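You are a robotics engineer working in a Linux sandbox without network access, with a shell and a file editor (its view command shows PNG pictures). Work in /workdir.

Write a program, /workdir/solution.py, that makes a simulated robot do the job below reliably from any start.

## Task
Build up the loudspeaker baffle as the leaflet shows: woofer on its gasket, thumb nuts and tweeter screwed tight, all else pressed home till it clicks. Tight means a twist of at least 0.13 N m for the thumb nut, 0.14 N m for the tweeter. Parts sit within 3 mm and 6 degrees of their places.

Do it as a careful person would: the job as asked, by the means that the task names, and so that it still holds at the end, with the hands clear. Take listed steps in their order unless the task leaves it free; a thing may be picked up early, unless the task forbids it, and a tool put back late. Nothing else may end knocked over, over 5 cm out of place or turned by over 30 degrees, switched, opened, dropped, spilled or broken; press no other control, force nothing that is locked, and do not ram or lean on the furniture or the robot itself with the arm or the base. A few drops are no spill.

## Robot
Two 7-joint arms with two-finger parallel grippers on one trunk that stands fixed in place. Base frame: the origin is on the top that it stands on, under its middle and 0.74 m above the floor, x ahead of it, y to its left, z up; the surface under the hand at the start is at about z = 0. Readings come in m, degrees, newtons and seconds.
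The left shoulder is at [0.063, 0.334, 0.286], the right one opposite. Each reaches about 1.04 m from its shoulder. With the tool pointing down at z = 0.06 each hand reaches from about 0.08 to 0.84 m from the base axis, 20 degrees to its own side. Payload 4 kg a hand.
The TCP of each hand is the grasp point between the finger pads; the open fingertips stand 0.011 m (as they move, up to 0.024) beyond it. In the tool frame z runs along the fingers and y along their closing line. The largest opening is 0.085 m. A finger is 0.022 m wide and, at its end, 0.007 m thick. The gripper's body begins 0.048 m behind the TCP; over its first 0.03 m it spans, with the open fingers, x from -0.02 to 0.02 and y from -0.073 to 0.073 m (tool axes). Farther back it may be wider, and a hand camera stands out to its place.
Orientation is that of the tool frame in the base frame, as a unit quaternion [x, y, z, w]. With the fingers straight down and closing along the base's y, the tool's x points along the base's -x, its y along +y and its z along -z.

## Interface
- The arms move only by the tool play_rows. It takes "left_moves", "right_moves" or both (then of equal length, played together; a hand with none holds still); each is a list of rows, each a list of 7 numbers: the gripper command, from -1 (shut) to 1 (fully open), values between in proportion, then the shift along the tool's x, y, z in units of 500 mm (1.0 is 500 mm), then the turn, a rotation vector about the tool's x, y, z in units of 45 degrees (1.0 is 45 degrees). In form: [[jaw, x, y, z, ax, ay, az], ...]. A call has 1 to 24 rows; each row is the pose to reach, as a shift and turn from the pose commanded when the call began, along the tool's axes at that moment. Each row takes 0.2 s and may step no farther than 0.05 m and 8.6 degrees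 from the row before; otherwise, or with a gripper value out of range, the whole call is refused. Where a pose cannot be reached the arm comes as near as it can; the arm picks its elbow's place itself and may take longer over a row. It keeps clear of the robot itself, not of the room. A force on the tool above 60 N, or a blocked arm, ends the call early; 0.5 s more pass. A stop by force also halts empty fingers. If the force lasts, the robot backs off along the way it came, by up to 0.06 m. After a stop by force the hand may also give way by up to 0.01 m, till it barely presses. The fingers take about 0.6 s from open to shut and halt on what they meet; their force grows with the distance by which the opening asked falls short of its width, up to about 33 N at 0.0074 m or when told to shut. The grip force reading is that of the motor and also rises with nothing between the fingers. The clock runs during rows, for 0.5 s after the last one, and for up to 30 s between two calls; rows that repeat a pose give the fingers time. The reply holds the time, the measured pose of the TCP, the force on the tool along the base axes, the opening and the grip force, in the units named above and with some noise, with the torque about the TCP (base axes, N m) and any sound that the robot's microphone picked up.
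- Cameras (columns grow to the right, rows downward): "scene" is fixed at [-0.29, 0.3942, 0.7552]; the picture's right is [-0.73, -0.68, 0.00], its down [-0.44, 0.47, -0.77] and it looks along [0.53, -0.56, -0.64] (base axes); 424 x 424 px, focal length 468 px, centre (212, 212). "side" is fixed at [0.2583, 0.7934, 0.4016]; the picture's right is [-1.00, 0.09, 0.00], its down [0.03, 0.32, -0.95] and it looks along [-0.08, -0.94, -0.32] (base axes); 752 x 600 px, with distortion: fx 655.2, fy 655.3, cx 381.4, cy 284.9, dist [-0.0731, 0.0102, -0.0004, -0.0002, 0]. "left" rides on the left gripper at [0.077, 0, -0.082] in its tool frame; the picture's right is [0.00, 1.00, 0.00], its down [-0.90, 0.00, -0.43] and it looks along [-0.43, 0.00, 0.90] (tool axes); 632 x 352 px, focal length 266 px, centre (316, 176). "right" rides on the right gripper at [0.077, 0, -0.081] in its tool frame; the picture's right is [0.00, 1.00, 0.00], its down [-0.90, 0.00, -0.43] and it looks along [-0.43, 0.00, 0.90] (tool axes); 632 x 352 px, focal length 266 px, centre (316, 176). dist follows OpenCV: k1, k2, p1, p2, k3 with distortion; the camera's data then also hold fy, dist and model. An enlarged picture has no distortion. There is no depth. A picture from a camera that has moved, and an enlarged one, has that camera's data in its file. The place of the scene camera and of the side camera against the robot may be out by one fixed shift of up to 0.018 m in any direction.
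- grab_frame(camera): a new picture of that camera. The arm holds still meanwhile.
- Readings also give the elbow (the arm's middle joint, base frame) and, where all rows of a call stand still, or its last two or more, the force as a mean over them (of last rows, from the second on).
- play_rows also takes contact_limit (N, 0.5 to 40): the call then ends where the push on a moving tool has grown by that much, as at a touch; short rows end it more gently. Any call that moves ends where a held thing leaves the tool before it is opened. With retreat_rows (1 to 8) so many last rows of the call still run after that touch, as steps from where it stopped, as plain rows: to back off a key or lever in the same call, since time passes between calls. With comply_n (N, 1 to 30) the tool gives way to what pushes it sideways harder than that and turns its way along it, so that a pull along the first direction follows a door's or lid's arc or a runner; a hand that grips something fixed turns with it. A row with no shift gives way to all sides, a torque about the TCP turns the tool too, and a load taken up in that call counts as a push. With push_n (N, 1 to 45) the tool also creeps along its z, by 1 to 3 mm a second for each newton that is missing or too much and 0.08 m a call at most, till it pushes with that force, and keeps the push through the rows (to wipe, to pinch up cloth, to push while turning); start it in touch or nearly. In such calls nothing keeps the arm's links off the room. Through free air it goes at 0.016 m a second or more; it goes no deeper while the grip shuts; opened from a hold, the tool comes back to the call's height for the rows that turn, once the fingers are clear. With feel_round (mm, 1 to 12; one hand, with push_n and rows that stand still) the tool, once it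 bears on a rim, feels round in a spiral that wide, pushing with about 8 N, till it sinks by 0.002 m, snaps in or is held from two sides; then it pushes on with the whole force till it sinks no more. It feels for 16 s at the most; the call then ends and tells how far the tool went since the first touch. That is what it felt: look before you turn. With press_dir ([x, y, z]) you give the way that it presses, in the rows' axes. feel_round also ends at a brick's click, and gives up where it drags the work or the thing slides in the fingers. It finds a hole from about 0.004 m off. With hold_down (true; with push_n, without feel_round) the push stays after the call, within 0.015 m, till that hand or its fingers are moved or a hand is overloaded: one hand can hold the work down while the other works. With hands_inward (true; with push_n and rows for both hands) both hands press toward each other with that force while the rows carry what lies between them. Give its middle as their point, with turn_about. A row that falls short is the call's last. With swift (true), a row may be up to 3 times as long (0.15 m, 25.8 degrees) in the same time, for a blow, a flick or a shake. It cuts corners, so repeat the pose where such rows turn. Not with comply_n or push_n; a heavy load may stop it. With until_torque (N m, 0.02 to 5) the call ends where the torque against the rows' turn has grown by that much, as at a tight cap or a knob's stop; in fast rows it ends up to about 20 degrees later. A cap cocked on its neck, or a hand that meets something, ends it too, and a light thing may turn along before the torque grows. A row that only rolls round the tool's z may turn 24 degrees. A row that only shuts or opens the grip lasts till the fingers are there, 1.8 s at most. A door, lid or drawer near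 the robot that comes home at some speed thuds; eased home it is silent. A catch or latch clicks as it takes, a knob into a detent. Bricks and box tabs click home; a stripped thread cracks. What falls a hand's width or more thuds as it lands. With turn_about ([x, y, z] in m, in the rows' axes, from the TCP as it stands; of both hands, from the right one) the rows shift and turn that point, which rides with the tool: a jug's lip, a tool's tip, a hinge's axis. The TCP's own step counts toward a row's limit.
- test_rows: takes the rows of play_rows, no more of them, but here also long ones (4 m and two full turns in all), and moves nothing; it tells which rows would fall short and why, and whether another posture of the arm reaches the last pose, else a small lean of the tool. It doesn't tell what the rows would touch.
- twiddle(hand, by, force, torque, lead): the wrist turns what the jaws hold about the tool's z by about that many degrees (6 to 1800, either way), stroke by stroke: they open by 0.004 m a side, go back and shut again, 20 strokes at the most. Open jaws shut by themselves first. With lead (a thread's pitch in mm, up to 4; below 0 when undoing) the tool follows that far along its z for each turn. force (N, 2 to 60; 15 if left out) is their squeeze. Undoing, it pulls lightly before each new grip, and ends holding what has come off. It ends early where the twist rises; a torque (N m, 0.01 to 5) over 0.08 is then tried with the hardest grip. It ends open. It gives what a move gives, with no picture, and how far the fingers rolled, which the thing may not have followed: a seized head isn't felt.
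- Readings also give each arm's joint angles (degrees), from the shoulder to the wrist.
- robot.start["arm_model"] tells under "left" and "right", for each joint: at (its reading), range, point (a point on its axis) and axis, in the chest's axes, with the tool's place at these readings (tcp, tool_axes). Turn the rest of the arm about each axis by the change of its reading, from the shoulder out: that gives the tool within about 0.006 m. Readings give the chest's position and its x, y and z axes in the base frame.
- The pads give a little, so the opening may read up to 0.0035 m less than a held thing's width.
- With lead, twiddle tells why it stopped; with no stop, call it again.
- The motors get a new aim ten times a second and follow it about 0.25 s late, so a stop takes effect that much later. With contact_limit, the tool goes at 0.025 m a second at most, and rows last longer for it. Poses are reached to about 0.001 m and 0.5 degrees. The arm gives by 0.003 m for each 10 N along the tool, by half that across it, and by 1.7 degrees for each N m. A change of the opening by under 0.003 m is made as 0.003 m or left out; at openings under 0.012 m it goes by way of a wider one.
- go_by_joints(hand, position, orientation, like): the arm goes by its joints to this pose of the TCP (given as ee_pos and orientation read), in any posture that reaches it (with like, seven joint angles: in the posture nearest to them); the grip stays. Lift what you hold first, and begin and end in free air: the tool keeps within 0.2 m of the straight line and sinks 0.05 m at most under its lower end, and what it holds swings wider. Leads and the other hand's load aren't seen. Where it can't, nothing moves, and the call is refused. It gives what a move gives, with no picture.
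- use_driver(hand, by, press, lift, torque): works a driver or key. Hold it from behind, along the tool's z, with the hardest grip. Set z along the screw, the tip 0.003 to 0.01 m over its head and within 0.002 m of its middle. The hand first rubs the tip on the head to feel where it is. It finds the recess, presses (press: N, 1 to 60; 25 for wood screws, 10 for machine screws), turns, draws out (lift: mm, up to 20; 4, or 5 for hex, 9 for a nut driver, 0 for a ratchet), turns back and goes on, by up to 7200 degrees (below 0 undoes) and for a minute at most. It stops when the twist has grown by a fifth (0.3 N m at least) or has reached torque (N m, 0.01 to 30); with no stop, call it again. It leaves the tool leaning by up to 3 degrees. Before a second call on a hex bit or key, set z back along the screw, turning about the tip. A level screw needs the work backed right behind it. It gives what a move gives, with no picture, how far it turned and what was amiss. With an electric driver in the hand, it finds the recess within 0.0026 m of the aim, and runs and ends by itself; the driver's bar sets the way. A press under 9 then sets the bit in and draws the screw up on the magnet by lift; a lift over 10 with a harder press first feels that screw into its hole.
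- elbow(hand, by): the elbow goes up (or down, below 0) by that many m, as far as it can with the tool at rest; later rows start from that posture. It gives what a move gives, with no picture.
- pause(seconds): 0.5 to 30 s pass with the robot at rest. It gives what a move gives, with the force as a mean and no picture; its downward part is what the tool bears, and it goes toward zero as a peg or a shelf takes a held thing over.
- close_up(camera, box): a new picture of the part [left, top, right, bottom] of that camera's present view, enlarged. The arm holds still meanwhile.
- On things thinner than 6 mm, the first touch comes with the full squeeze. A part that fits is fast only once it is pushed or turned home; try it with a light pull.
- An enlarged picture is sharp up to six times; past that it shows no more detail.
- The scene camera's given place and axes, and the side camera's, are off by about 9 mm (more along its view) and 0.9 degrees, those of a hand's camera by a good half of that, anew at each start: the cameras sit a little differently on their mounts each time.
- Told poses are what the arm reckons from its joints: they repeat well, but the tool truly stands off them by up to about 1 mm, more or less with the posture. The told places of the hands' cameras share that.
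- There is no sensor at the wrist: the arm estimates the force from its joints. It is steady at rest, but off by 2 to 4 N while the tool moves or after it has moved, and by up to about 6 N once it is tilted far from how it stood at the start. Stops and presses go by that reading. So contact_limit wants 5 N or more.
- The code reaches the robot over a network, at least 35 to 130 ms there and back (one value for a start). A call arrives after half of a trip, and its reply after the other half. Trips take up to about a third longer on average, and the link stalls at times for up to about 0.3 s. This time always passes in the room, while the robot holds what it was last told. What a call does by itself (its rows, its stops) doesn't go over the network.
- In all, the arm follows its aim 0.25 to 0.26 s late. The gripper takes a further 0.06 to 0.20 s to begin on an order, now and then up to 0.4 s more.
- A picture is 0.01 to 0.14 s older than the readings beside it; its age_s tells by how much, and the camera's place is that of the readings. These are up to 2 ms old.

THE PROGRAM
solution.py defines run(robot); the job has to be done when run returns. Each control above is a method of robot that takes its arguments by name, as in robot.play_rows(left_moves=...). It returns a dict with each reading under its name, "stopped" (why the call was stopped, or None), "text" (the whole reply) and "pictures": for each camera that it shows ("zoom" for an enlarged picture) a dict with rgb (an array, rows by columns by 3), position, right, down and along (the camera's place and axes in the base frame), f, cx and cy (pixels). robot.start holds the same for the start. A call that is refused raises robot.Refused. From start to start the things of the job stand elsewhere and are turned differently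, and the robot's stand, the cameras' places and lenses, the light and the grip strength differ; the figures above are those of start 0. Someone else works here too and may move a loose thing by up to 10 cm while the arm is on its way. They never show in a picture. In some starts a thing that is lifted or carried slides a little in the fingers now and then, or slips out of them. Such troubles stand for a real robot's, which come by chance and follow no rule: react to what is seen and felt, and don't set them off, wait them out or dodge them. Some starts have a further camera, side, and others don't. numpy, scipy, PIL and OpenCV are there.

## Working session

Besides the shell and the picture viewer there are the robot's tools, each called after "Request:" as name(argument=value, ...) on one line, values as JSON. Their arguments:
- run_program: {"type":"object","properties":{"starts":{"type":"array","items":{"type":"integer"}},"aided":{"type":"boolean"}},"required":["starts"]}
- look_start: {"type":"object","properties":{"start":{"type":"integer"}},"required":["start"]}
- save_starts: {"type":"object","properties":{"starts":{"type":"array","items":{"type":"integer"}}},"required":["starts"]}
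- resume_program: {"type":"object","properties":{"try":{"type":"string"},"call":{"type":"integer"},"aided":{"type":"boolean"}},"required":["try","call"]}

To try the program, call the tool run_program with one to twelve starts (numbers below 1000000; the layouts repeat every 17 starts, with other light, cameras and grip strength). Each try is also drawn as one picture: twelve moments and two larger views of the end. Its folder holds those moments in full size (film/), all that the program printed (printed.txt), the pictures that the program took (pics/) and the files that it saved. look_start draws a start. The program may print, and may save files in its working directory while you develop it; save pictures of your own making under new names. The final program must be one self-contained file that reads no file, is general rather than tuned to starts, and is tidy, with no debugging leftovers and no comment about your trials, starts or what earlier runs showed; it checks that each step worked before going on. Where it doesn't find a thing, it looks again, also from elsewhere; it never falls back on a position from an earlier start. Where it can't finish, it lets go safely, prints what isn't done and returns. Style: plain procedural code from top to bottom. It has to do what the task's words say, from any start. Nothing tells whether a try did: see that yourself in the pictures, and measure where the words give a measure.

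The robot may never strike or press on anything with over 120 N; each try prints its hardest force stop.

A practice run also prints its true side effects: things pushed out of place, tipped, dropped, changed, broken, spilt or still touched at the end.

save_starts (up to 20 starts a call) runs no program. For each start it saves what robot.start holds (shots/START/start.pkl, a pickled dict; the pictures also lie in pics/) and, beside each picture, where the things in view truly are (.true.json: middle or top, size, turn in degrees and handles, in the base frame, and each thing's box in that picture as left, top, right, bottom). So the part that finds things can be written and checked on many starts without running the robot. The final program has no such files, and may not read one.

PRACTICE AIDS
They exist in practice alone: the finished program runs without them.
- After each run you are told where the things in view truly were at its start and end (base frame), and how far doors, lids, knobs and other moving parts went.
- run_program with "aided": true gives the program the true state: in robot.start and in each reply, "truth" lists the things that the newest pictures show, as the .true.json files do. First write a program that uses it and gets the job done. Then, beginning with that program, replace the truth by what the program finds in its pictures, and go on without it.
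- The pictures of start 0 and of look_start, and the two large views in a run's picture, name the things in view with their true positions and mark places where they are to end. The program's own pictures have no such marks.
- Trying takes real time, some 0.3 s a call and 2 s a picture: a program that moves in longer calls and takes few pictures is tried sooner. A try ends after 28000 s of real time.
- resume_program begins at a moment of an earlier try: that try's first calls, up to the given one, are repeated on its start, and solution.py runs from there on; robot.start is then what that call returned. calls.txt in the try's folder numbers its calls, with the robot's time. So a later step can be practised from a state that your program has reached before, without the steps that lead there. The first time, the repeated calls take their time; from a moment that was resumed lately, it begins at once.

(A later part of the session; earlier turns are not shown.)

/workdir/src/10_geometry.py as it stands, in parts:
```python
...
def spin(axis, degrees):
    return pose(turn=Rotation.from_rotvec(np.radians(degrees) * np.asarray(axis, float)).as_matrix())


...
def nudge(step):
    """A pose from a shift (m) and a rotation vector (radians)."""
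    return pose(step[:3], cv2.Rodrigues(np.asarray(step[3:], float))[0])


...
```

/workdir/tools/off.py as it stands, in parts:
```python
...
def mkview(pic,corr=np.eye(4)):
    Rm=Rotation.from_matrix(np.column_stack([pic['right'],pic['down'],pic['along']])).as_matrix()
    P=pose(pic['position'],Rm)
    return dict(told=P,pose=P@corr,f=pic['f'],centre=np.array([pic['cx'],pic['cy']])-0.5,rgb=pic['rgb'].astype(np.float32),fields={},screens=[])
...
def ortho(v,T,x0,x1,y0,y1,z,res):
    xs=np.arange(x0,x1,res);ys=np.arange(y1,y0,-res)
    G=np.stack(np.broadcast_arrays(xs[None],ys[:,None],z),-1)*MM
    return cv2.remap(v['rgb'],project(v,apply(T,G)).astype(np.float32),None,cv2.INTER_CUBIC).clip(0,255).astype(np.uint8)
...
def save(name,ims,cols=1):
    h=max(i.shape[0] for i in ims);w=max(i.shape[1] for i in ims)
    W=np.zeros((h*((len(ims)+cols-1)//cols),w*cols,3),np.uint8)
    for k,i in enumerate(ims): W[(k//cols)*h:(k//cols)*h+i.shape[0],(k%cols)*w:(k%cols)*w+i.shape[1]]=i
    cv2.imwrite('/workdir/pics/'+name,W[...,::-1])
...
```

```bash
cd /workdir; cat tools/off.py tools/xlib.py; cat tools/sheet.py
```

```text
import pickle,glob,json,sys
np_opts=dict(precision=4,suppress=True,linewidth=200)
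for f in ('10_geometry','30_edges'): exec(open(f'/workdir/src/{f}.py').read())
np.set_printoptions(**np_opts)
def box(x0,x1,y0,y1,z0,z1): return ('box',np.array([x0+x1,y0+y1,z0+z1])*MM/2,np.array([x1-x0,y1-y0,z1-z0])*MM/2)
def drum(r,z0,z1,x=0,y=0): return ('drum',np.array([x,y,(z0+z1)/2])*MM,np.array([r,r,(z1-z0)/2])*MM)
def ring(r,z,x=0,y=0): return (np.array([x,y,z])*MM,r*MM)
def mkview(pic,corr=np.eye(4)):
    Rm=Rotation.from_matrix(np.column_stack([pic['right'],pic['down'],pic['along']])).as_matrix()
    P=pose(pic['position'],Rm)
    return dict(told=P,pose=P@corr,f=pic['f'],centre=np.array([pic['cx'],pic['cy']])-0.5,rgb=pic['rgb'].astype(np.float32),fields={},screens=[])
def loadpic(path):
    d=json.load(open(path[:-4]+'.json'));d['rgb']=cv2.imread(path)[...,::-1];return d
def ortho(v,T,x0,x1,y0,y1,z,res):
    xs=np.arange(x0,x1,res);ys=np.arange(y1,y0,-res)
    G=np.stack(np.broadcast_arrays(xs[None],ys[:,None],z),-1)*MM
    return cv2.remap(v['rgb'],project(v,apply(T,G)).astype(np.float32),None,cv2.INTER_CUBIC).clip(0,255).astype(np.uint8)
def draw(v,shape,T,scale=1,screens=(),im=None,col=(0,255,0)):
    if im is None: im=cv2.resize(v['rgb'].astype(np.uint8),None,fx=scale,fy=scale,interpolation=cv2.INTER_CUBIC)
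    p,d=visible_edges(v,shape,T,screens)
    for u in project(v,apply(T,p)): cv2.circle(im,tuple(np.rint(((u+.5)*scale-.5)*8).astype(int)),6,col,-1,cv2.LINE_AA,3)
    return im
def save(name,ims,cols=1):
    h=max(i.shape[0] for i in ims);w=max(i.shape[1] for i in ims)
    W=np.zeros((h*((len(ims)+cols-1)//cols),w*cols,3),np.uint8)
    for k,i in enumerate(ims): W[(k//cols)*h:(k//cols)*h+i.shape[0],(k%cols)*w:(k%cols)*w+i.shape[1]]=i
    cv2.imwrite('/workdir/pics/'+name,W[...,::-1])
from scipy.optimize import least_squares
def bundle(items,x0,sig,reaches=(12,8,5,3,2,2),verbose=True):
    """items(x)-> list of (view, shape, T); topology must not depend on x strongly"""
    x=np.array(x0,float);sig=np.array(sig,float)
    for reach in reaches:
        obs=[]
        base=items(x)
        for v,sh,T in base:
            p,d=visible_edges(v,sh,T)
            if len(p)<3: obs.append(None);continue
            px,n=pixels_and_normals(v,T,p,d)
            o,c=nearest_edges(v,px,n,reach); obs.append((p,px,n,o,c))
        from scipy.spatial import cKDTree
        J=[]
        for k in range(len(x)):
            e=np.zeros(len(x));e[k]=sig[k]*0.002;col=[]
            for (v,sh,T),(v0,sh0,T0),ob in zip(items(x+e),base,obs):
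                if ob is None: continue
                p,px,n,o,c=ob
                eye=v0['pose'][:3,3];step=5*np.linalg.norm(T0[:3,3]-eye)/v0['f']
                q,_=outline(sh,apply(inverse(T0),eye),step)
                dist,i=cKDTree(q).query(p);q=np.where(dist[:,None]<1e-4,q[i],p)
                col.append(((project(v,apply(T,q))-px)*n).sum(1)/0.002)
            J.append(np.concatenate(col))
        J=np.array(J).T;o=np.concatenate([ob[3] for ob in obs if ob]);c=np.concatenate([ob[4] for ob in obs if ob])
        st=np.zeros(len(x));tot=(x-x0)/sig
        for _ in range(6):
            w=c/(1+((o-J@st)/(0.3*reach))**2)**2/4
            H=J.T*w@J+np.eye(len(x));st=np.linalg.solve(H,J.T*w@o-tot)
        x=x+st*sig
    r=o-J@st;k=0
    if verbose:
        s=[]
        for ob in obs:
            if ob is None: continue
            n=len(ob[3]);rr=r[k:k+n];cc=c[k:k+n];k+=n;s.append('%d:%.2f/%.2f'%(n,np.mean((abs(rr)<1)&(cc>.4)),np.median(abs(rr[cc>.4]))))
        print(' '.join(s))
    return x,np.sqrt(np.diag(np.linalg.inv(H)))*sig
def L(a,b): return (np.array(a)*MM,np.array(b)*MM)
MOUNT=pose([.077,0,-.0817],Rotation.from_matrix(np.array([[0,1,0],[-0.9025,0,-0.4308],[-0.4308,0,0.9025]]).T).as_matrix())
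def baffle0(top=18): return dict(solids=[],lines=[L(a,b) for a,b in (((-160,-90,top),(160,-90,top)),((-160,90,top),(160,90,top)),((-160,-90,top),(-160,90,top)),((160,-90,top),(160,90,top)))],rings=[ring(44.6,top,-80),ring(19.2,top,30),ring(15.1,top,30,64),ring(15.1,top,30,-64)])
import numpy as np, pickle
from scipy.spatial.transform import Rotation as R
def frame(z, xdir):
    z=np.array(z,float);z/=np.linalg.norm(z)
    x=np.array(xdir,float);x-=z*(x@z);x/=np.linalg.norm(x)
    return np.c_[x,np.cross(z,x),z]
CAMP=np.array([0.077,0,-0.082]); CAMR=np.array([[0,1,0],[-0.9025,0,-0.4308],[-0.4308,0,0.9025]]).T
def viewpose(target, along, down, dist):
    a=np.array(along,float);a/=np.linalg.norm(a)
    d=np.array(down,float);d-=a*(d@a);d/=np.linalg.norm(d)
    C=np.c_[np.cross(d,a),d,a]
    Rt=R.from_matrix(C@CAMR.T).as_matrix()
    return np.array(target)-a*dist-Rt@CAMP, Rt
def goj(robot,hand,p,Rt,**k):
    return robot.go_by_joints(hand=hand,position=[float(v) for v in p],orientation=[float(v) for v in R.from_matrix(Rt).as_quat()],**k)
def proj(pic,P):
    d=np.array(P)-pic['position']
    z=d@pic['along']
    return np.array([pic['cx']+pic['f']*(d@pic['right'])/z,pic['cy']+pic['f']*(d@pic['down'])/z]),z
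def zoom(robot,hand,pic,P,size):
    uv,z=proj(pic,P); h=max(size/2*pic['f']/z,29.4); w=h*632/352
    b=[uv[0]-w,uv[1]-h,uv[0]+w,uv[1]+h]
    return robot.close_up(camera=hand,box=[int(round(v)) for v in b])
def Rz(a): return R.from_rotvec([0,0,a]).as_matrix()
def Ry(a): return R.from_rotvec([0,a,0]).as_matrix()
def ik0(hand,p,Rt):
    s=1 if hand=='left' else -1
    d=np.array(p)-0.3095*Rt[:,2]-np.array([0.06,0.33*s,0.2857])
    az=np.arctan2(d[1],d[0]);r=np.hypot(*d[:2]);L1,L2=0.4208,0.3144
    j4=np.arccos(np.clip((d@d-L1**2-L2**2)/(2*L1*L2),-1,1))
    j2=np.arctan2(r,d[2])-np.arctan2(L2*np.sin(j4),L1+L2*np.cos(j4))
    M=(Rz(az)@Ry(j2+j4)).T@Rt@np.diag([-1,-1,1])
    a5,j6,a7=R.from_matrix(M).as_euler('ZYZ')
    if abs(a5)>np.pi/2: a5-=np.sign(a5)*np.pi;j6=-j6;a7-=np.sign(a7)*np.pi
    return [float(v) for v in np.degrees([-s*az,j2,0,j4,s*a5,j6,s*a7]).round(1)]
def gol(robot,hand,p,Rt):
    return goj(robot,hand,p,Rt,like=ik0(hand,p,Rt))
import sys,glob
from PIL import Image,ImageDraw
out=sys.argv[1];cols=int(sys.argv[2]);rot=int(sys.argv[3]);fs=sys.argv[4:]
ims=[Image.open(f).convert('RGB').rotate(rot) for f in fs]
w=max(i.width for i in ims);h=max(i.height for i in ims)
W=Image.new('RGB',(w*cols,h*((len(ims)+cols-1)//cols)))
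for k,(i,f) in enumerate(zip(ims,fs)):
    ImageDraw.Draw(i).text((3,3),f.split('/')[-1],fill=(255,255,0))
    W.paste(i,((k%cols)*w,(k//cols)*h))
W.save(out)
```

```bash
cd /workdir; ls start0/pics pics runs/004_start0/pics runs/003_start0/pics | head -120; head -40 summ.txt | cut -c1-220
```

```text
pics:
a.png
b.png
leaf.png
maps.png
scenes.png

runs/003_start0/pics:
000_left.json
000_left.png
000_right.json
000_right.png
000_scene.json
000_scene.png
000_side.json
000_side.png
002_left.json
002_left.png
003_zoom.json
003_zoom.png
004_zoom.json
004_zoom.png
005_zoom.json
005_zoom.png
006_zoom.json
006_zoom.png
007_zoom.json
007_zoom.png
008_zoom.json
008_zoom.png
012_zoom.json
012_zoom.png
016_zoom.json
016_zoom.png
020_zoom.json
020_zoom.png
024_zoom.json
024_zoom.png
028_zoom.json
028_zoom.png
032_zoom.json
032_zoom.png
036_zoom.json
036_zoom.png
040_zoom.json
040_zoom.png
044_zoom.json
044_zoom.png
047_zoom.json
047_zoom.png
052_zoom.json
052_zoom.png
057_zoom.json
057_zoom.png
061_zoom.json
061_zoom.png
064_zoom.json
064_zoom.png
068_zoom.json
068_zoom.png
072_zoom.json
072_zoom.png
075_zoom.json
075_zoom.png

runs/004_start0/pics:
000_left.json
000_left.png
000_right.json
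000_right.png
000_scene.json
000_scene.png
000_side.json
000_side.png
005_zoom.json
005_zoom.png
006_zoom.json
006_zoom.png
008_zoom.json
008_zoom.png
011_zoom.json
011_zoom.png
013_zoom.json
013_zoom.png
015_zoom.json
015_zoom.png
017_zoom.json
017_zoom.png
022_zoom.json
022_zoom.png
023_zoom.json
023_zoom.png
026_zoom.json
026_zoom.png
029_zoom.json
029_zoom.png
031_zoom.json
031_zoom.png
033_zoom.json
033_zoom.png
036_zoom.json
036_zoom.png

start0/pics:
000_left.json
000_left.png
000_right.json
000_right.png
000_scene.json
000_scene.png
000_side.json
000_side.png
== start 0 L [0.5421, -0.0366, 0.2979] [0.0, 1.0, 0.0, 0.0] R [0.4163, -0.52, 0.2735] [0.003, 1.0, 0.002, 0.002] ['scene', 'right', 'left', 'side'] chest [0.0, -0.0, 0.2857]
    bass capacitor [0.243, -0.167, 0.007] [0.032, 0.013, 0.033] 90.0 90 [0.0, 0.013] 
    ceramic resistor [0.259, -0.323, 0.005] [0.04, 0.009, 0.024] -180.0 90 [0.0, 0.009] 
    crossover board [0.125, -0.101, 0.013] [0.056, 0.16, 0.026] 178.0 0 [0.0, 0.026] 
    large coil [0.183, -0.363, 0.01] [0.038, 0.038, 0.02] -122.0 0 [0.0, 0.02] 
    loudspeaker baffle [0.389, -0.099, 0.018] [0.32, 0.18, 0.035] -92.0 0 [0.0, 0.035] 
    port tube [0.467, -0.329, 0.017] [0.036, 0.036, 0.08] -117.0 93 [-0.003, 0.037] 
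    port tube [0.627, -0.408, 0.017] [0.036, 0.036, 0.08] -38.0 93 [-0.003, 0.037] 
    small coil [0.155, -0.238, 0.01] [0.029, 0.029, 0.02] 109.0 0 [0.0, 0.02] 
    thumb nut [0.076, 0.018, 0.007] [0.017, 0.017, 0.014] 120.0 0 [0.0, 0.014] 
    thumb nut [0.098, 0.074, 0.007] [0.017, 0.017, 0.014] -100.0 0 [0.0, 0.014] 
    thumb nut [0.235, 0.023, 0.007] [0.017, 0.017, 0.014] -71.0 0 [0.0, 0.014] 
    thumb nut [0.248, -0.22, 0.007] [0.017, 0.017, 0.014] -125.0 0 [0.0, 0.014] 
    treble capacitor [0.238, -0.113, 0.005] [0.027, 0.01, 0.028] 32.0 90 [0.0, 0.01] 
    tweeter [0.352, -0.319, 0.018] [0.052, 0.052, 0.036] 106.0 0 [0.0, 0.036] 
    woofer [0.464, 0.182, 0.026] [0.12, 0.12, 0.052] -84.0 0 [0.0, 0.052] 
    woofer gasket [0.276, 0.164, 0.01] [0.126, 0.126, 0.003] 106.0 0 [0.008, 0.011] 
== start 1 L [0.5429, -0.0233, 0.3149] [0.0, 1.0, 0.0, 0.0] R [0.4485, -0.5592, 0.3061] [0.0, 1.0, 0.0, 0.0] ['scene', 'right', 'left', 'side'] chest [0.0001, 0.0001, 0.2858]
    bass capacitor [0.454, -0.298, 0.007] [0.032, 0.013, 0.033] 136.0 90 [0.0, 0.013] 
    ceramic resistor [0.153, -0.273, 0.005] [0.04, 0.009, 0.024] 20.0 90 [0.0, 0.009] 
    crossover board [0.307, -0.3, 0.013] [0.056, 0.16, 0.026] -93.0 0 [0.0, 0.026] 
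    large coil [0.503, -0.042, 0.01] [0.038, 0.038, 0.02] -158.0 0 [0.0, 0.02] 
    loudspeaker baffle [0.372, -0.09, 0.018] [0.32, 0.18, 0.035] -90.0 0 [0.0, 0.035] 
    port tube [0.506, -0.198, 0.04] [0.036, 0.036, 0.08] -76.0 0 [0.0, 0.08] 
    port tube [0.64, -0.371, 0.017] [0.036, 0.036, 0.08] -13.0 93 [-0.003, 0.037] 
    small coil [0.179, -0.439, 0.01] [0.029, 0.029, 0.02] 71.0 0 [0.0, 0.02] 
    thumb nut [0.171, 0.009, 0.007] [0.017, 0.017, 0.014] -95.0 0 [0.0, 0.014] 
    thumb nut [0.22, 0.045, 0.007] [0.017, 0.017, 0.014] 111.0 0 [0.0, 0.014] 
    thumb nut [0.245, -0.142, 0.007] [0.017, 0.017, 0.014] 168.0 0 [0.0, 0.014] 
    thumb nut [0.247, -0.067, 0.007] [0.017, 0.017, 0.014] 124.0 0 [0.0, 0.014] 
    treble capacitor [0.149, -0.09, 0.005] [0.027, 0.01, 0.028] 84.0 90 [0.0, 0.01] 
    tweeter [0.491, -0.366, 0.018] [0.052, 0.052, 0.036] -179.0 0 [0.0, 0.036] 
    woofer [0.465, 0.18, 0.026] [0.12, 0.12, 0.052] -95.0 0 [0.0, 0.052] 
    woofer gasket [0.297, 0.165, 0.01] [0.126, 0.126, 0.003] 90.0 0 [0.008, 0.011] 
== start 2 L [0.5418, -0.0388, 0.3246] [0.0, 1.0, 0.0, 0.0] R [0.4555, -0.4874, 0.2931] [-0.001, 1.0, 0.0, 0.001] ['scene', 'right', 'left', 'side'] chest [-0.0001, -0.0002, 0.2859]
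    bass capacitor [0.108, -0.46, 0.007] [0.032, 0.013, 0.033] -40.0 90 [0.0, 0.013] 
    ceramic resistor [0.425, -0.621, 0.005] [0.04, 0.009, 0.024] -101.0 90 [0.0, 0.009] 
    crossover board [0.321, -0.516, 0.013] [0.056, 0.16, 0.026] -88.0 0 [0.0, 0.026] 
    large coil [0.084, -0.558, 0.01] [0.038, 0.038, 0.02] 140.0 0 [0.0, 0.02] 
    loudspeaker baffle [0.372, -0.29, 0.018] [0.32, 0.18, 0.035] -90.0 0 [0.0, 0.035] 
```

View /workdir/start0/pics/000_scene.png

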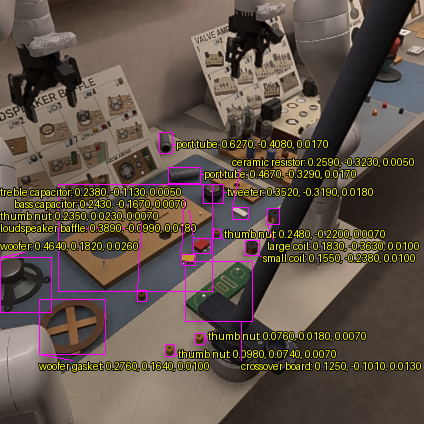

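View /workdir/start0/pics/000_side.png

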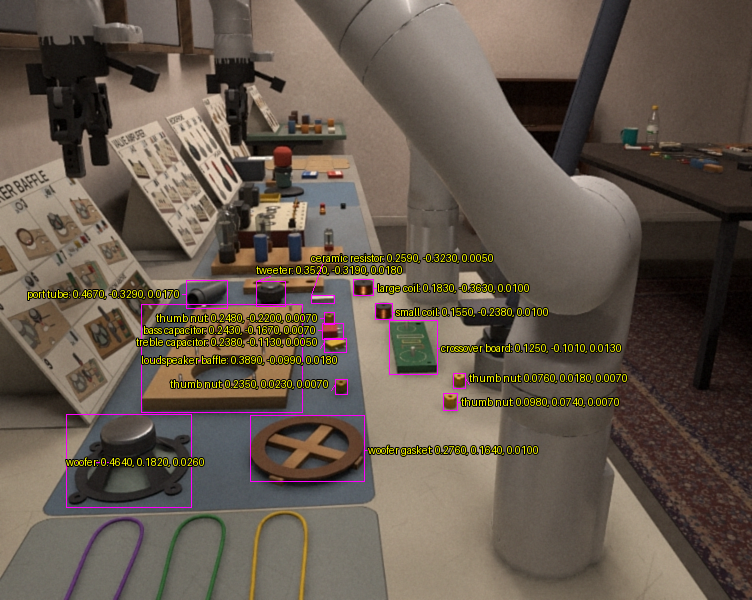

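View /workdir/pics/maps.png

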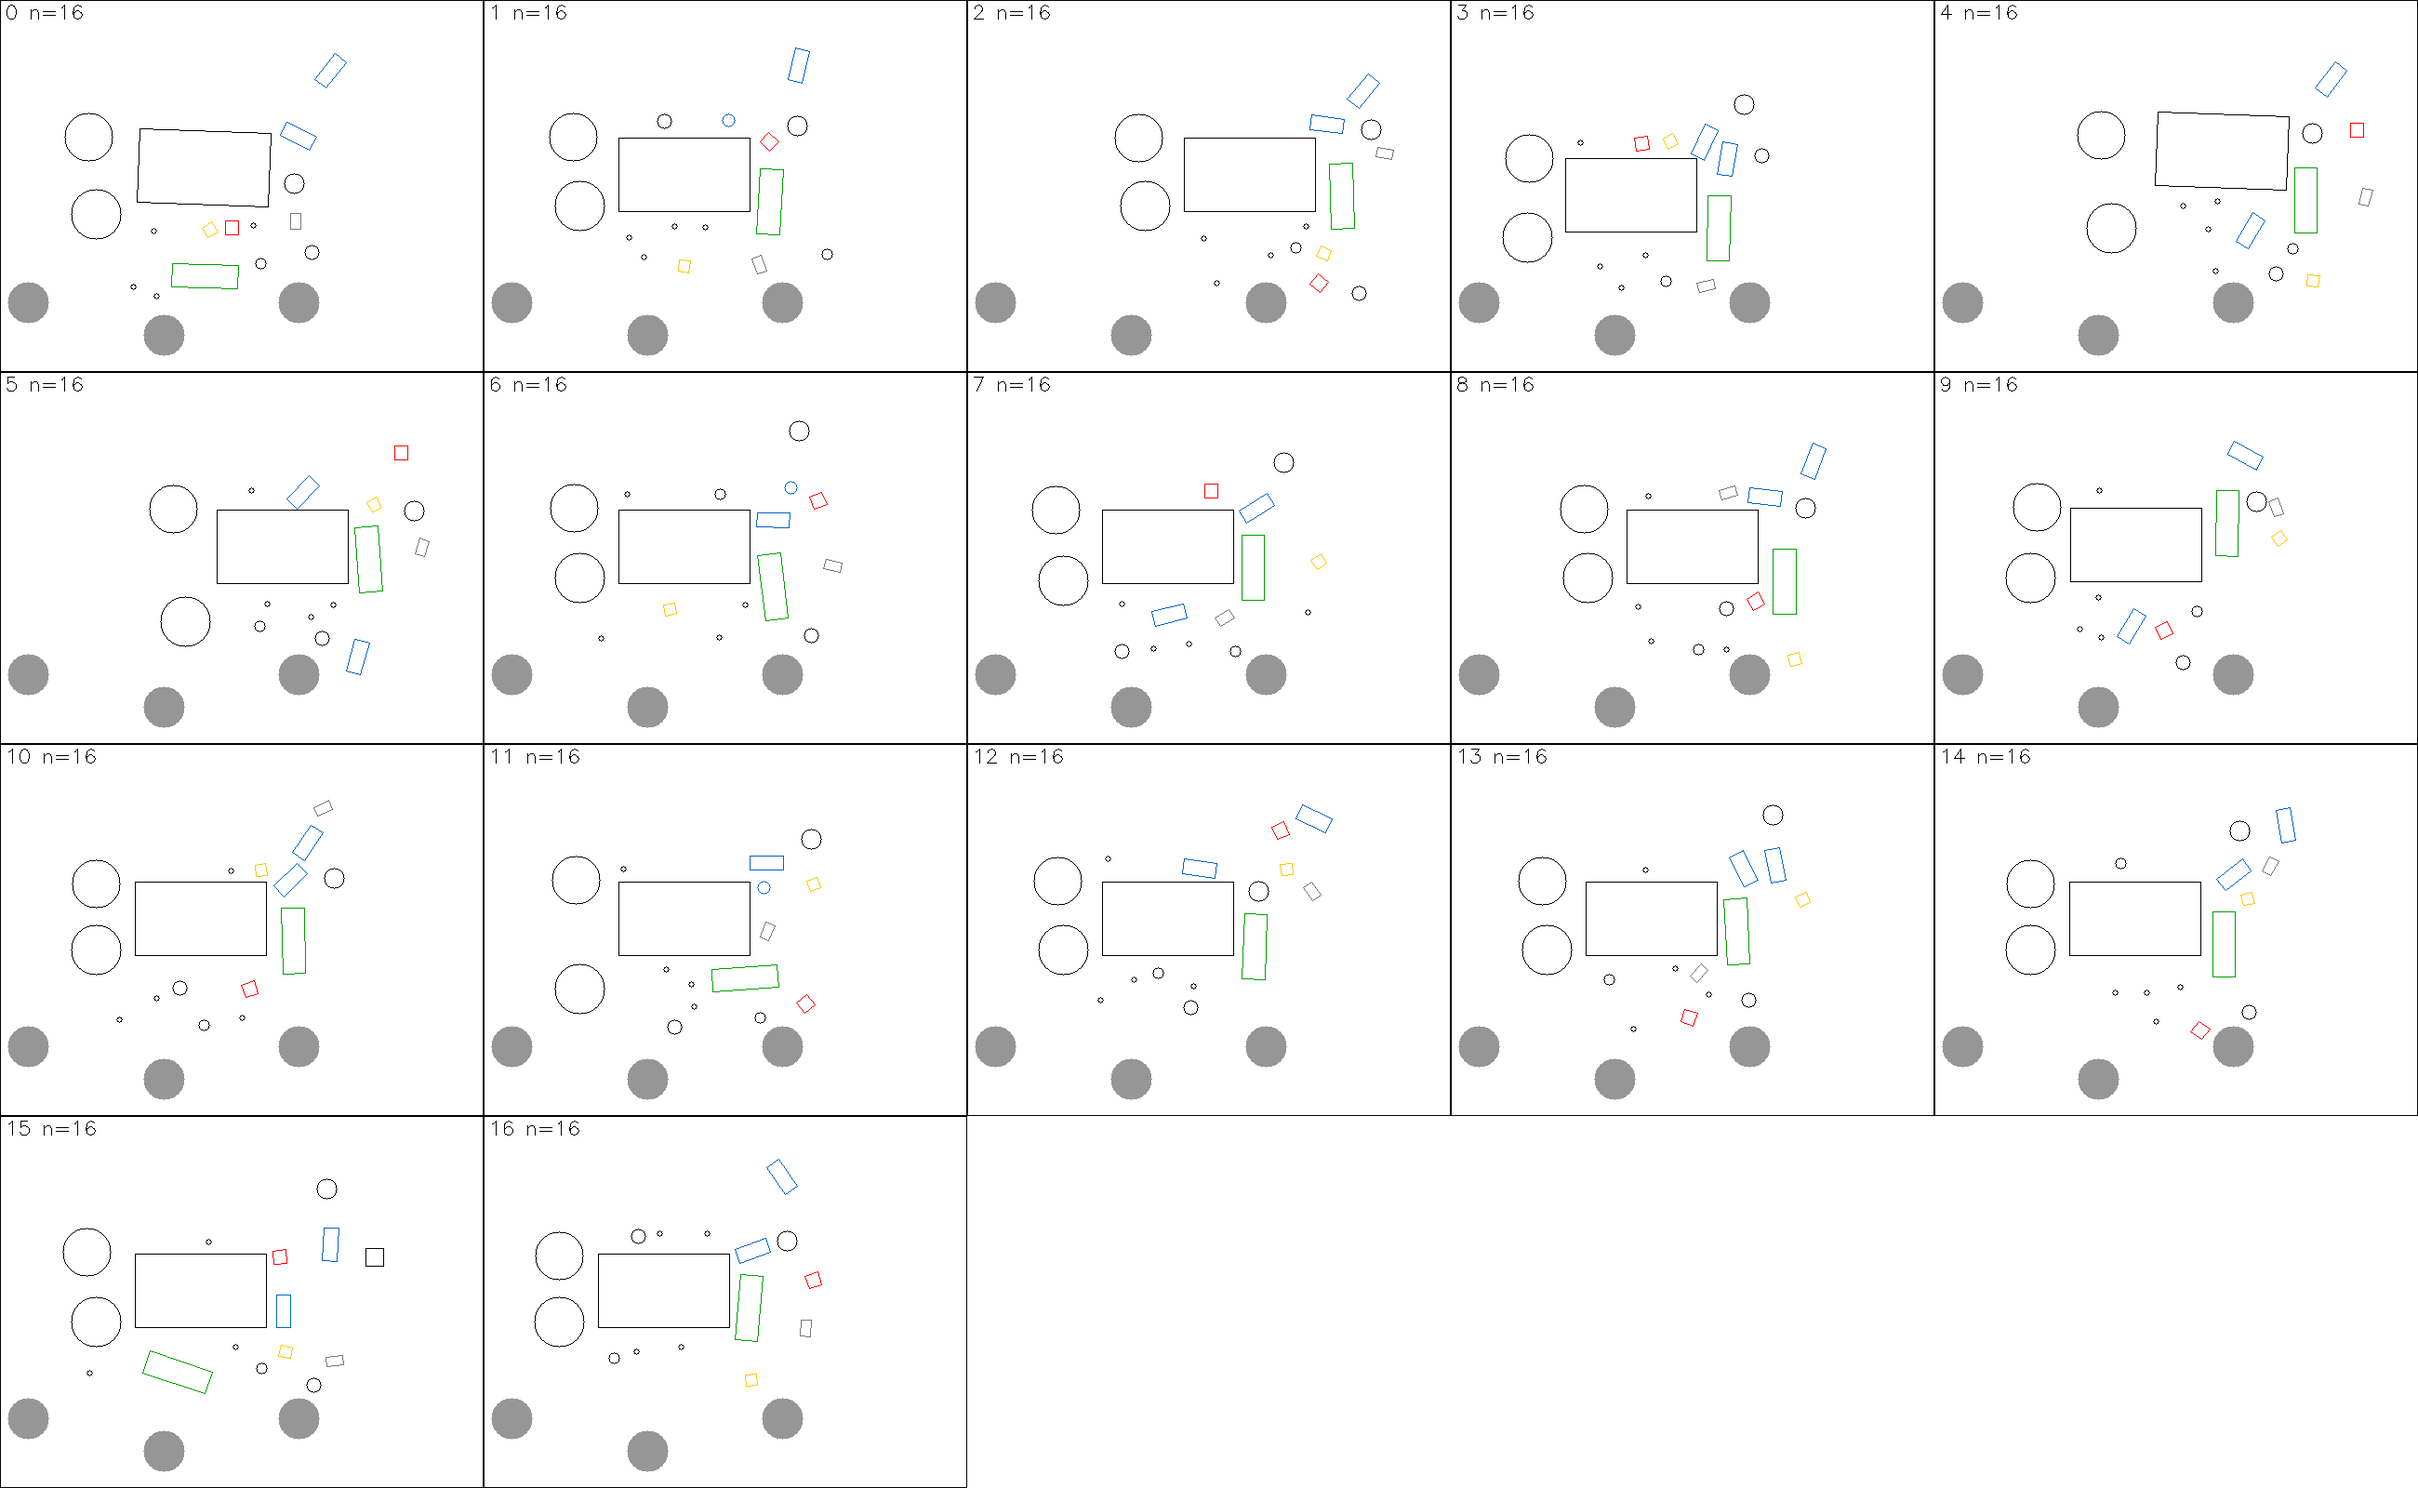

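```bash
cd /workdir; cat tools/maps.py | head -40; cat solution.py | head -80; python -c "
import pickle
d=pickle.load(open('shots/0/start.pkl','rb'))
print(d.keys()); print(d['arm_model']['left'])"
```

```text
import pickle,json,glob,cv2
import numpy as np
S=520
W=np.full((4*400,5*520,3),255,np.uint8)
for s in range(17):
    im=np.full((400,520,3),255,np.uint8)
    P=lambda x,y:(int((0.40-y)*440),int((0.80-x)*440))
    th={}
    for f in glob.glob(f'shots/{s}/pics/*.true.json'):
        for t in json.load(open(f))['things']:
            th[(t['name'],tuple(t['centre']))]=t
    for y in(.33,-.33): cv2.circle(im,P(.06,y),22,(150,150,150),-1)
    cv2.circle(im,P(-.02,0),22,(150,150,150),-1)
    for k,t in th.items():
        c=t['centre'];a=np.radians(t['yaw']);sz=t['size']
        col={'bass capacitor':(0,0,255),'treble capacitor':(0,200,255),'ceramic resistor':(120,120,120),'crossover board':(0,160,0),'port tube':(200,100,0)}.get(t['name'],(0,0,0))
        if t['name'] in('thumb nut','tweeter','woofer','woofer gasket','large coil','small coil') or (t['name']=='port tube' and t['tilt']<10):
            cv2.circle(im,P(*c[:2]),int(sz[0]/2*440),col,1)
        else:
            l,w=sz[0],sz[1]
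            if t['tilt']>45: w=sz[2]
            if t['name']=='port tube': l,w=.08,.036
            u=np.array([np.cos(a),np.sin(a)]);v=np.array([-u[1],u[0]])
            pts=[P(*(np.array(c[:2])+i*u*l/2+j*v*w/2)) for i,j in((1,1),(1,-1),(-1,-1),(-1,1))]
            cv2.polylines(im,[np.array(pts)],True,col,1)
    cv2.putText(im,f'{s} n={len(th)}',(5,20),0,.7,(0,0,0))
    cv2.rectangle(im,(0,0),(519,399),(0,0,0))
    W[(s//5)*400:(s//5+1)*400,(s%5)*520:(s%5+1)*520]=im
cv2.imwrite('pics/maps.png',W)
import numpy as np, pickle
from scipy.spatial.transform import Rotation as R
def frame(z, xdir):
    z=np.array(z,float);z/=np.linalg.norm(z)
    x=np.array(xdir,float);x-=z*(x@z);x/=np.linalg.norm(x)
    return np.c_[x,np.cross(z,x),z]
CAMP=np.array([0.077,0,-0.082]); CAMR=np.array([[0,1,0],[-0.9025,0,-0.4308],[-0.4308,0,0.9025]]).T
def viewpose(target, along, down, dist):
    a=np.array(along,float);a/=np.linalg.norm(a)
    d=np.array(down,float);d-=a*(d@a);d/=np.linalg.norm(d)
    C=np.c_[np.cross(d,a),d,a]
    Rt=R.from_matrix(C@CAMR.T).as_matrix()
    return np.array(target)-a*dist-Rt@CAMP, Rt
def goj(robot,hand,p,Rt,**k):
    return robot.go_by_joints(hand=hand,position=[float(v) for v in p],orientation=[float(v) for v in R.from_matrix(Rt).as_quat()],**k)
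def proj(pic,P):
    d=np.array(P)-pic['position']
    z=d@pic['along']
    return np.array([pic['cx']+pic['f']*(d@pic['right'])/z,pic['cy']+pic['f']*(d@pic['down'])/z]),z
def zoom(robot,hand,pic,P,size):
    uv,z=proj(pic,P); h=max(size/2*pic['f']/z,29.4); w=h*632/352
    b=[uv[0]-w,uv[1]-h,uv[0]+w,uv[1]+h]
    return robot.close_up(camera=hand,box=[int(round(v)) for v in b])
def Rz(a): return R.from_rotvec([0,0,a]).as_matrix()
def Ry(a): return R.from_rotvec([0,a,0]).as_matrix()
def ik0(hand,p,Rt):
    s=1 if hand=='left' else -1
    d=np.array(p)-0.3095*Rt[:,2]-np.array([0.06,0.33*s,0.2857])
    az=np.arctan2(d[1],d[0]);r=np.hypot(*d[:2]);L1,L2=0.4208,0.3144
    j4=np.arccos(np.clip((d@d-L1**2-L2**2)/(2*L1*L2),-1,1))
    j2=np.arctan2(r,d[2])-np.arctan2(L2*np.sin(j4),L1+L2*np.cos(j4))
    M=(Rz(az)@Ry(j2+j4)).T@Rt@np.diag([-1,-1,1])
    a5,j6,a7=R.from_matrix(M).as_euler('ZYZ')
    if abs(a5)>np.pi/2: a5-=np.sign(a5)*np.pi;j6=-j6;a7-=np.sign(a7)*np.pi
    return [float(v) for v in np.degrees([-s*az,j2,0,j4,s*a5,j6,s*a7]).round(1)]
def gol(robot,hand,p,Rt):
    return goj(robot,hand,p,Rt,like=ik0(hand,p,Rt))
def run(robot):
    log=[]
    def go(hand,p,Rt):
        try: r=gol(robot,hand,p,Rt)
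        except robot.Refused as e:
            print('refused',hand,p,e); return
        log.append(('go',hand,{k:v for k,v in r.items() if k!='pictures'},(p,Rt)))
    def shot(cam,box):
        r=robot.close_up(camera=cam,box=box); log.append(('shot',cam,None,r['pictures']['zoom']))
    def rows(hand,rs,**k):
        r=robot.play_rows(**{hand+'_moves':rs},**k); log.append(('go',hand,{k:v for k,v in r.items() if k!='pictures'},rs)); return r
    go('left',[0.42,0.10,0.17],frame([0,0,-1],[1,0,0]))
    B=[90,0,420,330]
    shot('side',B)
    rows('left',[[1,0,0,0,0,0,-0.5*i] for i in (1,2,3,4,4)])
    shot('side',B)
    for j in (0.0,-0.55,-1):
        r=rows('left',[[j,0,0,0,0,0,0]]*2)
        shot('side',[150,160,360,330])
    r0=rows('left',[[1,0,0,0,0,0,0]]*2)
    def pr(n,r): print(n,r['time_s'],r['left_ee_pos'],r['left_orientation'],r['left_force'])
    pr('rest',r0)
    for k in range(3): pr('small',rows('left',[[1,0.001,0,0,0,0,0.005]]))
    pr('still',rows('left',[[1,0,0,0,0,0,0]]))
    pr('fast',rows('left',[[1,0.09*i,0,0,0,0,0] for i in (1,2,3)]))
    pr('still',rows('left',[[1,0,0,0,0,0,0]]))
    pr('back',rows('left',[[1,-0.09*i,0,0,0,0,0] for i in (1,2,3,3)]))
    print(robot.test_rows(left_moves=[[1,0.3,0,0,0,0,0],[1,0.3,0,0,0,0,3],[1,1.5,0,0,0,0,3]]))
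    print(robot.test_rows(left_moves=[[1,0.3,0,0,0,0,0]]))
    pr('down',rows('left',[[1,0,0,0.09*i,0,0,0] for i in (1,2,3)]))
    r=rows('left',[[1,0,0,0.1,0,0,0]],contact_limit=6); print(r['text'],r['stopped'],list(r))
    pr('still',rows('left',[[1,0,0,0,0,0,0]]*2))
    pr('up',rows('left',[[1,0,0,-0.02,0,0,0]]*2))
    pickle.dump(log,open('log.pkl','wb'))
dict_keys(['stopped', 'text', 'time_s', 'left_ee_pos', 'left_orientation', 'left_force', 'left_moment', 'left_gripper_width', 'left_gripper_force', 'left_joint angles', 'left_elbow', 'right_ee_pos', 'right_orientation', 'right_force', 'right_moment', 'right_gripper_width', 'right_gripper_force', 'right_joint angles', 'right_elbow', 'chest position', 'chest axes', 'pictures', 'arm_model'])
{'at': [33.88, 44.39, -9.36, 42.47, 6.55, 93.52, 139.81], 'range': [[-175.0, 175.0], [-126.0, 126.0], [-175.0, 175.0], [2.0, 145.0], [-175.0, 175.0], [-117.0, 117.0], [-175.0, 175.0]], 'point': [[0.06, 0.33, -0.1283], [0.063, 0.3345, 0.0], [0.1887, 0.2577, 0.1504], [0.3068, 0.1709, 0.3015], [0.4616, 0.0318, 0.3149], [0.5422, -0.0365, 0.3214], [0.5421, -0.0366, 0.1539]], 'axis': [[0.0, 0.0, -1.0], [0.5574, 0.8302, 0.0], [0.5807, -0.3899, 0.7146], [0.6464, 0.7544, -0.1137], [0.7625, -0.6441, 0.0611], [0.6453, 0.7639, 0.0001], [-0.0002, 0.0002, -1.0]], 'slides': [False, False, False, False, False, False, False], 'tcp': [0.5421, -0.0366, 0.0119], 'tool_axes': [[-1.0, -0.0001, 0.0002], [-0.0001, 1.0, 0.0002], [-0.0002, 0.0002, -1.0]]}
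```

```bash
cd /workdir; grep -A17 "== start 15" summ.txt | cut -c1-120; grep -h "loudspeaker baffle" summ.txt | cut -c1-90 | nl -v0; python - <<'E'
import json
d=json.load(open('shots/1/pics/000_scene.true.json'));print([k for k in d]);print(json.dumps(d)[:1500])
E
```

```text
== start 15 L [0.3761, -0.0046, 0.2421] [-0.001, 1.0, 0.0, 0.0] R [0.3877, -0.5096, 0.3257] [-0.001, 1.0, 0.0, 0.001] ['
    bass capacitor [0.455, -0.284, 0.007] [0.032, 0.013, 0.033] -84.0 90 [0.0, 0.013] 
    ceramic resistor [0.201, -0.418, 0.005] [0.04, 0.009, 0.024] -84.0 90 [0.0, 0.009] 
    crossover board [0.173, -0.034, 0.013] [0.056, 0.16, 0.026] 161.0 0 [0.0, 0.026] 
    large coil [0.143, -0.367, 0.01] [0.038, 0.038, 0.02] -150.0 0 [0.0, 0.02] 
    loudspeaker baffle [0.372, -0.09, 0.018] [0.32, 0.18, 0.035] -90.0 0 [0.0, 0.035] 
    output valve [0.455, -0.516, 0.067] [0.043, 0.043, 0.122] 90.0 0 [0.006, 0.128] 
    port tube [0.322, -0.293, 0.017] [0.036, 0.036, 0.08] 0.0 93 [-0.003, 0.037] 
    port tube [0.486, -0.408, 0.017] [0.036, 0.036, 0.08] -3.0 93 [-0.003, 0.037] 
    small coil [0.182, -0.24, 0.01] [0.029, 0.029, 0.02] 52.0 0 [0.0, 0.02] 
    thumb nut [0.172, 0.181, 0.007] [0.017, 0.017, 0.014] -30.0 0 [0.0, 0.014] 
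    thumb nut [0.236, -0.176, 0.007] [0.017, 0.017, 0.014] 35.0 0 [0.0, 0.014] 
    thumb nut [0.493, -0.11, 0.007] [0.017, 0.017, 0.014] 105.0 0 [0.0, 0.014] 
    treble capacitor [0.223, -0.298, 0.005] [0.027, 0.01, 0.028] -11.0 90 [0.0, 0.01] 
    tweeter [0.621, -0.399, 0.018] [0.052, 0.052, 0.036] -98.0 0 [0.0, 0.036] 
    woofer [0.467, 0.187, 0.026] [0.12, 0.12, 0.052] -88.0 0 [0.0, 0.052] 
    woofer gasket [0.297, 0.165, 0.01] [0.126, 0.126, 0.003] 90.0 0 [0.008, 0.011] 
== start 16 L [0.5428, 0.0253, 0.3019] [0.0, 1.0, 0.0, 0.0] R [0.3716, -0.2713, 0.3434] [0.001, 1.0, 0.0, 0.001] ['scene
     0	    loudspeaker baffle [0.389, -0.099, 0.018] [0.32, 0.18, 0.035] -92.0 0 [0.0, 0.035] 
     1	    loudspeaker baffle [0.372, -0.09, 0.018] [0.32, 0.18, 0.035] -90.0 0 [0.0, 0.035] 
     2	    loudspeaker baffle [0.372, -0.29, 0.018] [0.32, 0.18, 0.035] -90.0 0 [0.0, 0.035] 
     3	    loudspeaker baffle [0.322, -0.04, 0.018] [0.32, 0.18, 0.035] -90.0 0 [0.0, 0.035] 
     4	    loudspeaker baffle [0.431, -0.303, 0.018] [0.32, 0.18, 0.035] -92.0 0 [0.0, 0.035] 
     5	    loudspeaker baffle [0.372, -0.29, 0.018] [0.32, 0.18, 0.035] -90.0 0 [0.0, 0.035] 
     6	    loudspeaker baffle [0.372, -0.09, 0.018] [0.32, 0.18, 0.035] -90.0 0 [0.0, 0.035] 
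     7	    loudspeaker baffle [0.372, -0.09, 0.018] [0.32, 0.18, 0.035] -90.0 0 [0.0, 0.035] 
     8	    loudspeaker baffle [0.372, -0.19, 0.018] [0.32, 0.18, 0.035] -90.0 0 [0.0, 0.035] 
     9	    loudspeaker baffle [0.377, -0.094, 0.018] [0.32, 0.18, 0.035] -90.0 0 [0.0, 0.035] 
    10	    loudspeaker baffle [0.372, -0.09, 0.018] [0.32, 0.18, 0.035] -90.0 0 [0.0, 0.035] 
    11	    loudspeaker baffle [0.372, -0.09, 0.018] [0.32, 0.18, 0.035] -90.0 0 [0.0, 0.035] 
    12	    loudspeaker baffle [0.372, -0.09, 0.018] [0.32, 0.18, 0.035] -90.0 0 [0.0, 0.035] 
    13	    loudspeaker baffle [0.372, -0.09, 0.018] [0.32, 0.18, 0.035] -90.0 0 [0.0, 0.035] 
    14	    loudspeaker baffle [0.372, -0.09, 0.018] [0.32, 0.18, 0.035] -90.0 0 [0.0, 0.035] 
    15	    loudspeaker baffle [0.372, -0.09, 0.018] [0.32, 0.18, 0.035] -90.0 0 [0.0, 0.035] 
    16	    loudspeaker baffle [0.372, -0.04, 0.018] [0.32, 0.18, 0.035] -90.0 0 [0.0, 0.035] 
['time_s', 'things']
{"time_s": 0.0, "things": [{"name": "loudspeaker baffle", "centre": [0.372, -0.09, 0.018], "size": [0.32, 0.18, 0.035], "yaw": -90.0, "tilt": 0, "foot_top_z": [0.0, 0.035], "box": [164, 167, 276, 267]}, {"name": "woofer gasket", "centre": [0.297, 0.165, 0.01], "size": [0.126, 0.126, 0.003], "yaw": 90.0, "tilt": 0, "foot_top_z": [0.008, 0.011], "box": [107, 159, 127, 186]}, {"name": "woofer", "centre": [0.465, 0.18, 0.026], "size": [0.12, 0.12, 0.052], "yaw": -95.0, "tilt": 0, "foot_top_z": [0.0, 0.052], "box": [179, 135, 208, 165]}, {"name": "thumb nut", "centre": [0.245, -0.142, 0.007], "size": [0.017, 0.017, 0.014], "yaw": 168.0, "tilt": 0, "foot_top_z": [0.0, 0.014], "box": [168, 240, 176, 249]}, {"name": "thumb nut", "centre": [0.22, 0.045, 0.007], "size": [0.017, 0.017, 0.014], "yaw": 111.0, "tilt": 0, "foot_top_z": [0.0,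 0.014]}, {"name": "thumb nut", "centre": [0.247, -0.067, 0.007], "size": [0.017, 0.017, 0.014], "yaw": 124.0, "tilt": 0, "foot_top_z": [0.0, 0.014]}, {"name": "thumb nut", "centre": [0.171, 0.009, 0.007], "size": [0.017, 0.017, 0.014], "yaw": -95.0, "tilt": 0, "foot_top_z": [0.0, 0.014]}, {"name": "tweeter", "centre": [0.491, -0.366, 0.018], "size": [0.052, 0.052, 0.036], "yaw": -179.0, "tilt": 0, "foot_top_z": [0.0, 0.036], "box": [307, 244, 332, 267]}, {"name": "port tube", "centre": [0.64, -0.371, 0.017], "size": [0.036, 0.036, 0.08], "yaw": -13.0, "tilt": 93, "foot_top_z": [-0.003, 0.037], "box": [351, 223, 388, 243]}, {"name": "port tube", "centre"
```

View /workdir/runs/005_start0/pics/022_zoom.png

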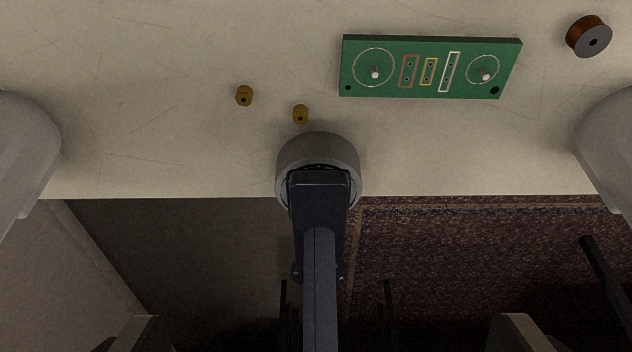

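View /workdir/runs/004_start0/pics/005_zoom.png

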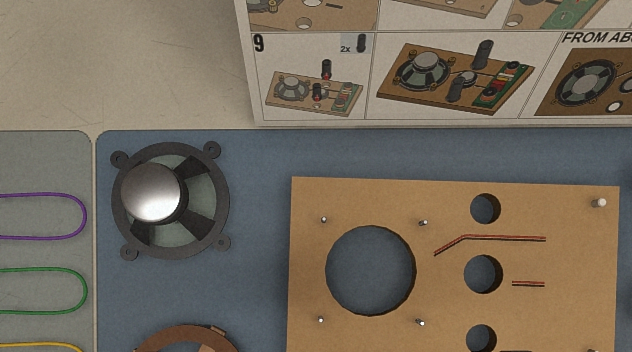

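```bash
cd /workdir; cat > /tmp/fix.py <<'E'
exec(open('/workdir/tools/off.py').read())
import pickle
# orthophoto of all start-0 survey pictures at z=0 with grid
log=pickle.load(open('runs/004_start0/log.pkl','rb'))
x=pickle.load(open('/tmp/calx.pkl','rb'))
if isinstance(x,tuple): x=x[0]
corr={'left':nudge(x[4:10]),'right':nudge(x[14:20])}
ims=[]
for name,hand,rep,pic in log:
    if name in('far','near'):
        v=mkview(pic,corr[hand])
        im=ortho(v,spin(Z,-90),-350,750,-50,800,0,1.6)
        for gx in range(-300,750,100): cv2.line(im,(int((gx+350)/1.6),0),(int((gx+350)/1.6),im.shape[0]),(255,255,0),1);cv2.putText(im,str(-gx),(int((gx+350)/1.6),12),0,.4,(255,255,0))
        for gy in range(0,800,100): cv2.line(im,(0,int((800-gy)/1.6)),(im.shape[1],int((800-gy)/1.6)),(255,255,0),1);cv2.putText(im,str(gy),(0,int((800-gy)/1.6)),0,.4,(255,255,0))
        ims.append(im);print(name,hand,v['pose'][:3,3])
save('a.png',ims,2)
E
python /tmp/fix.py
```

```text
far left [0.3993 0.0338 0.4072]
near left [0.3355 0.0345 0.408 ]
far right [ 0.402  -0.3252  0.4196]
near right [ 0.3414 -0.3252  0.42  ]
```

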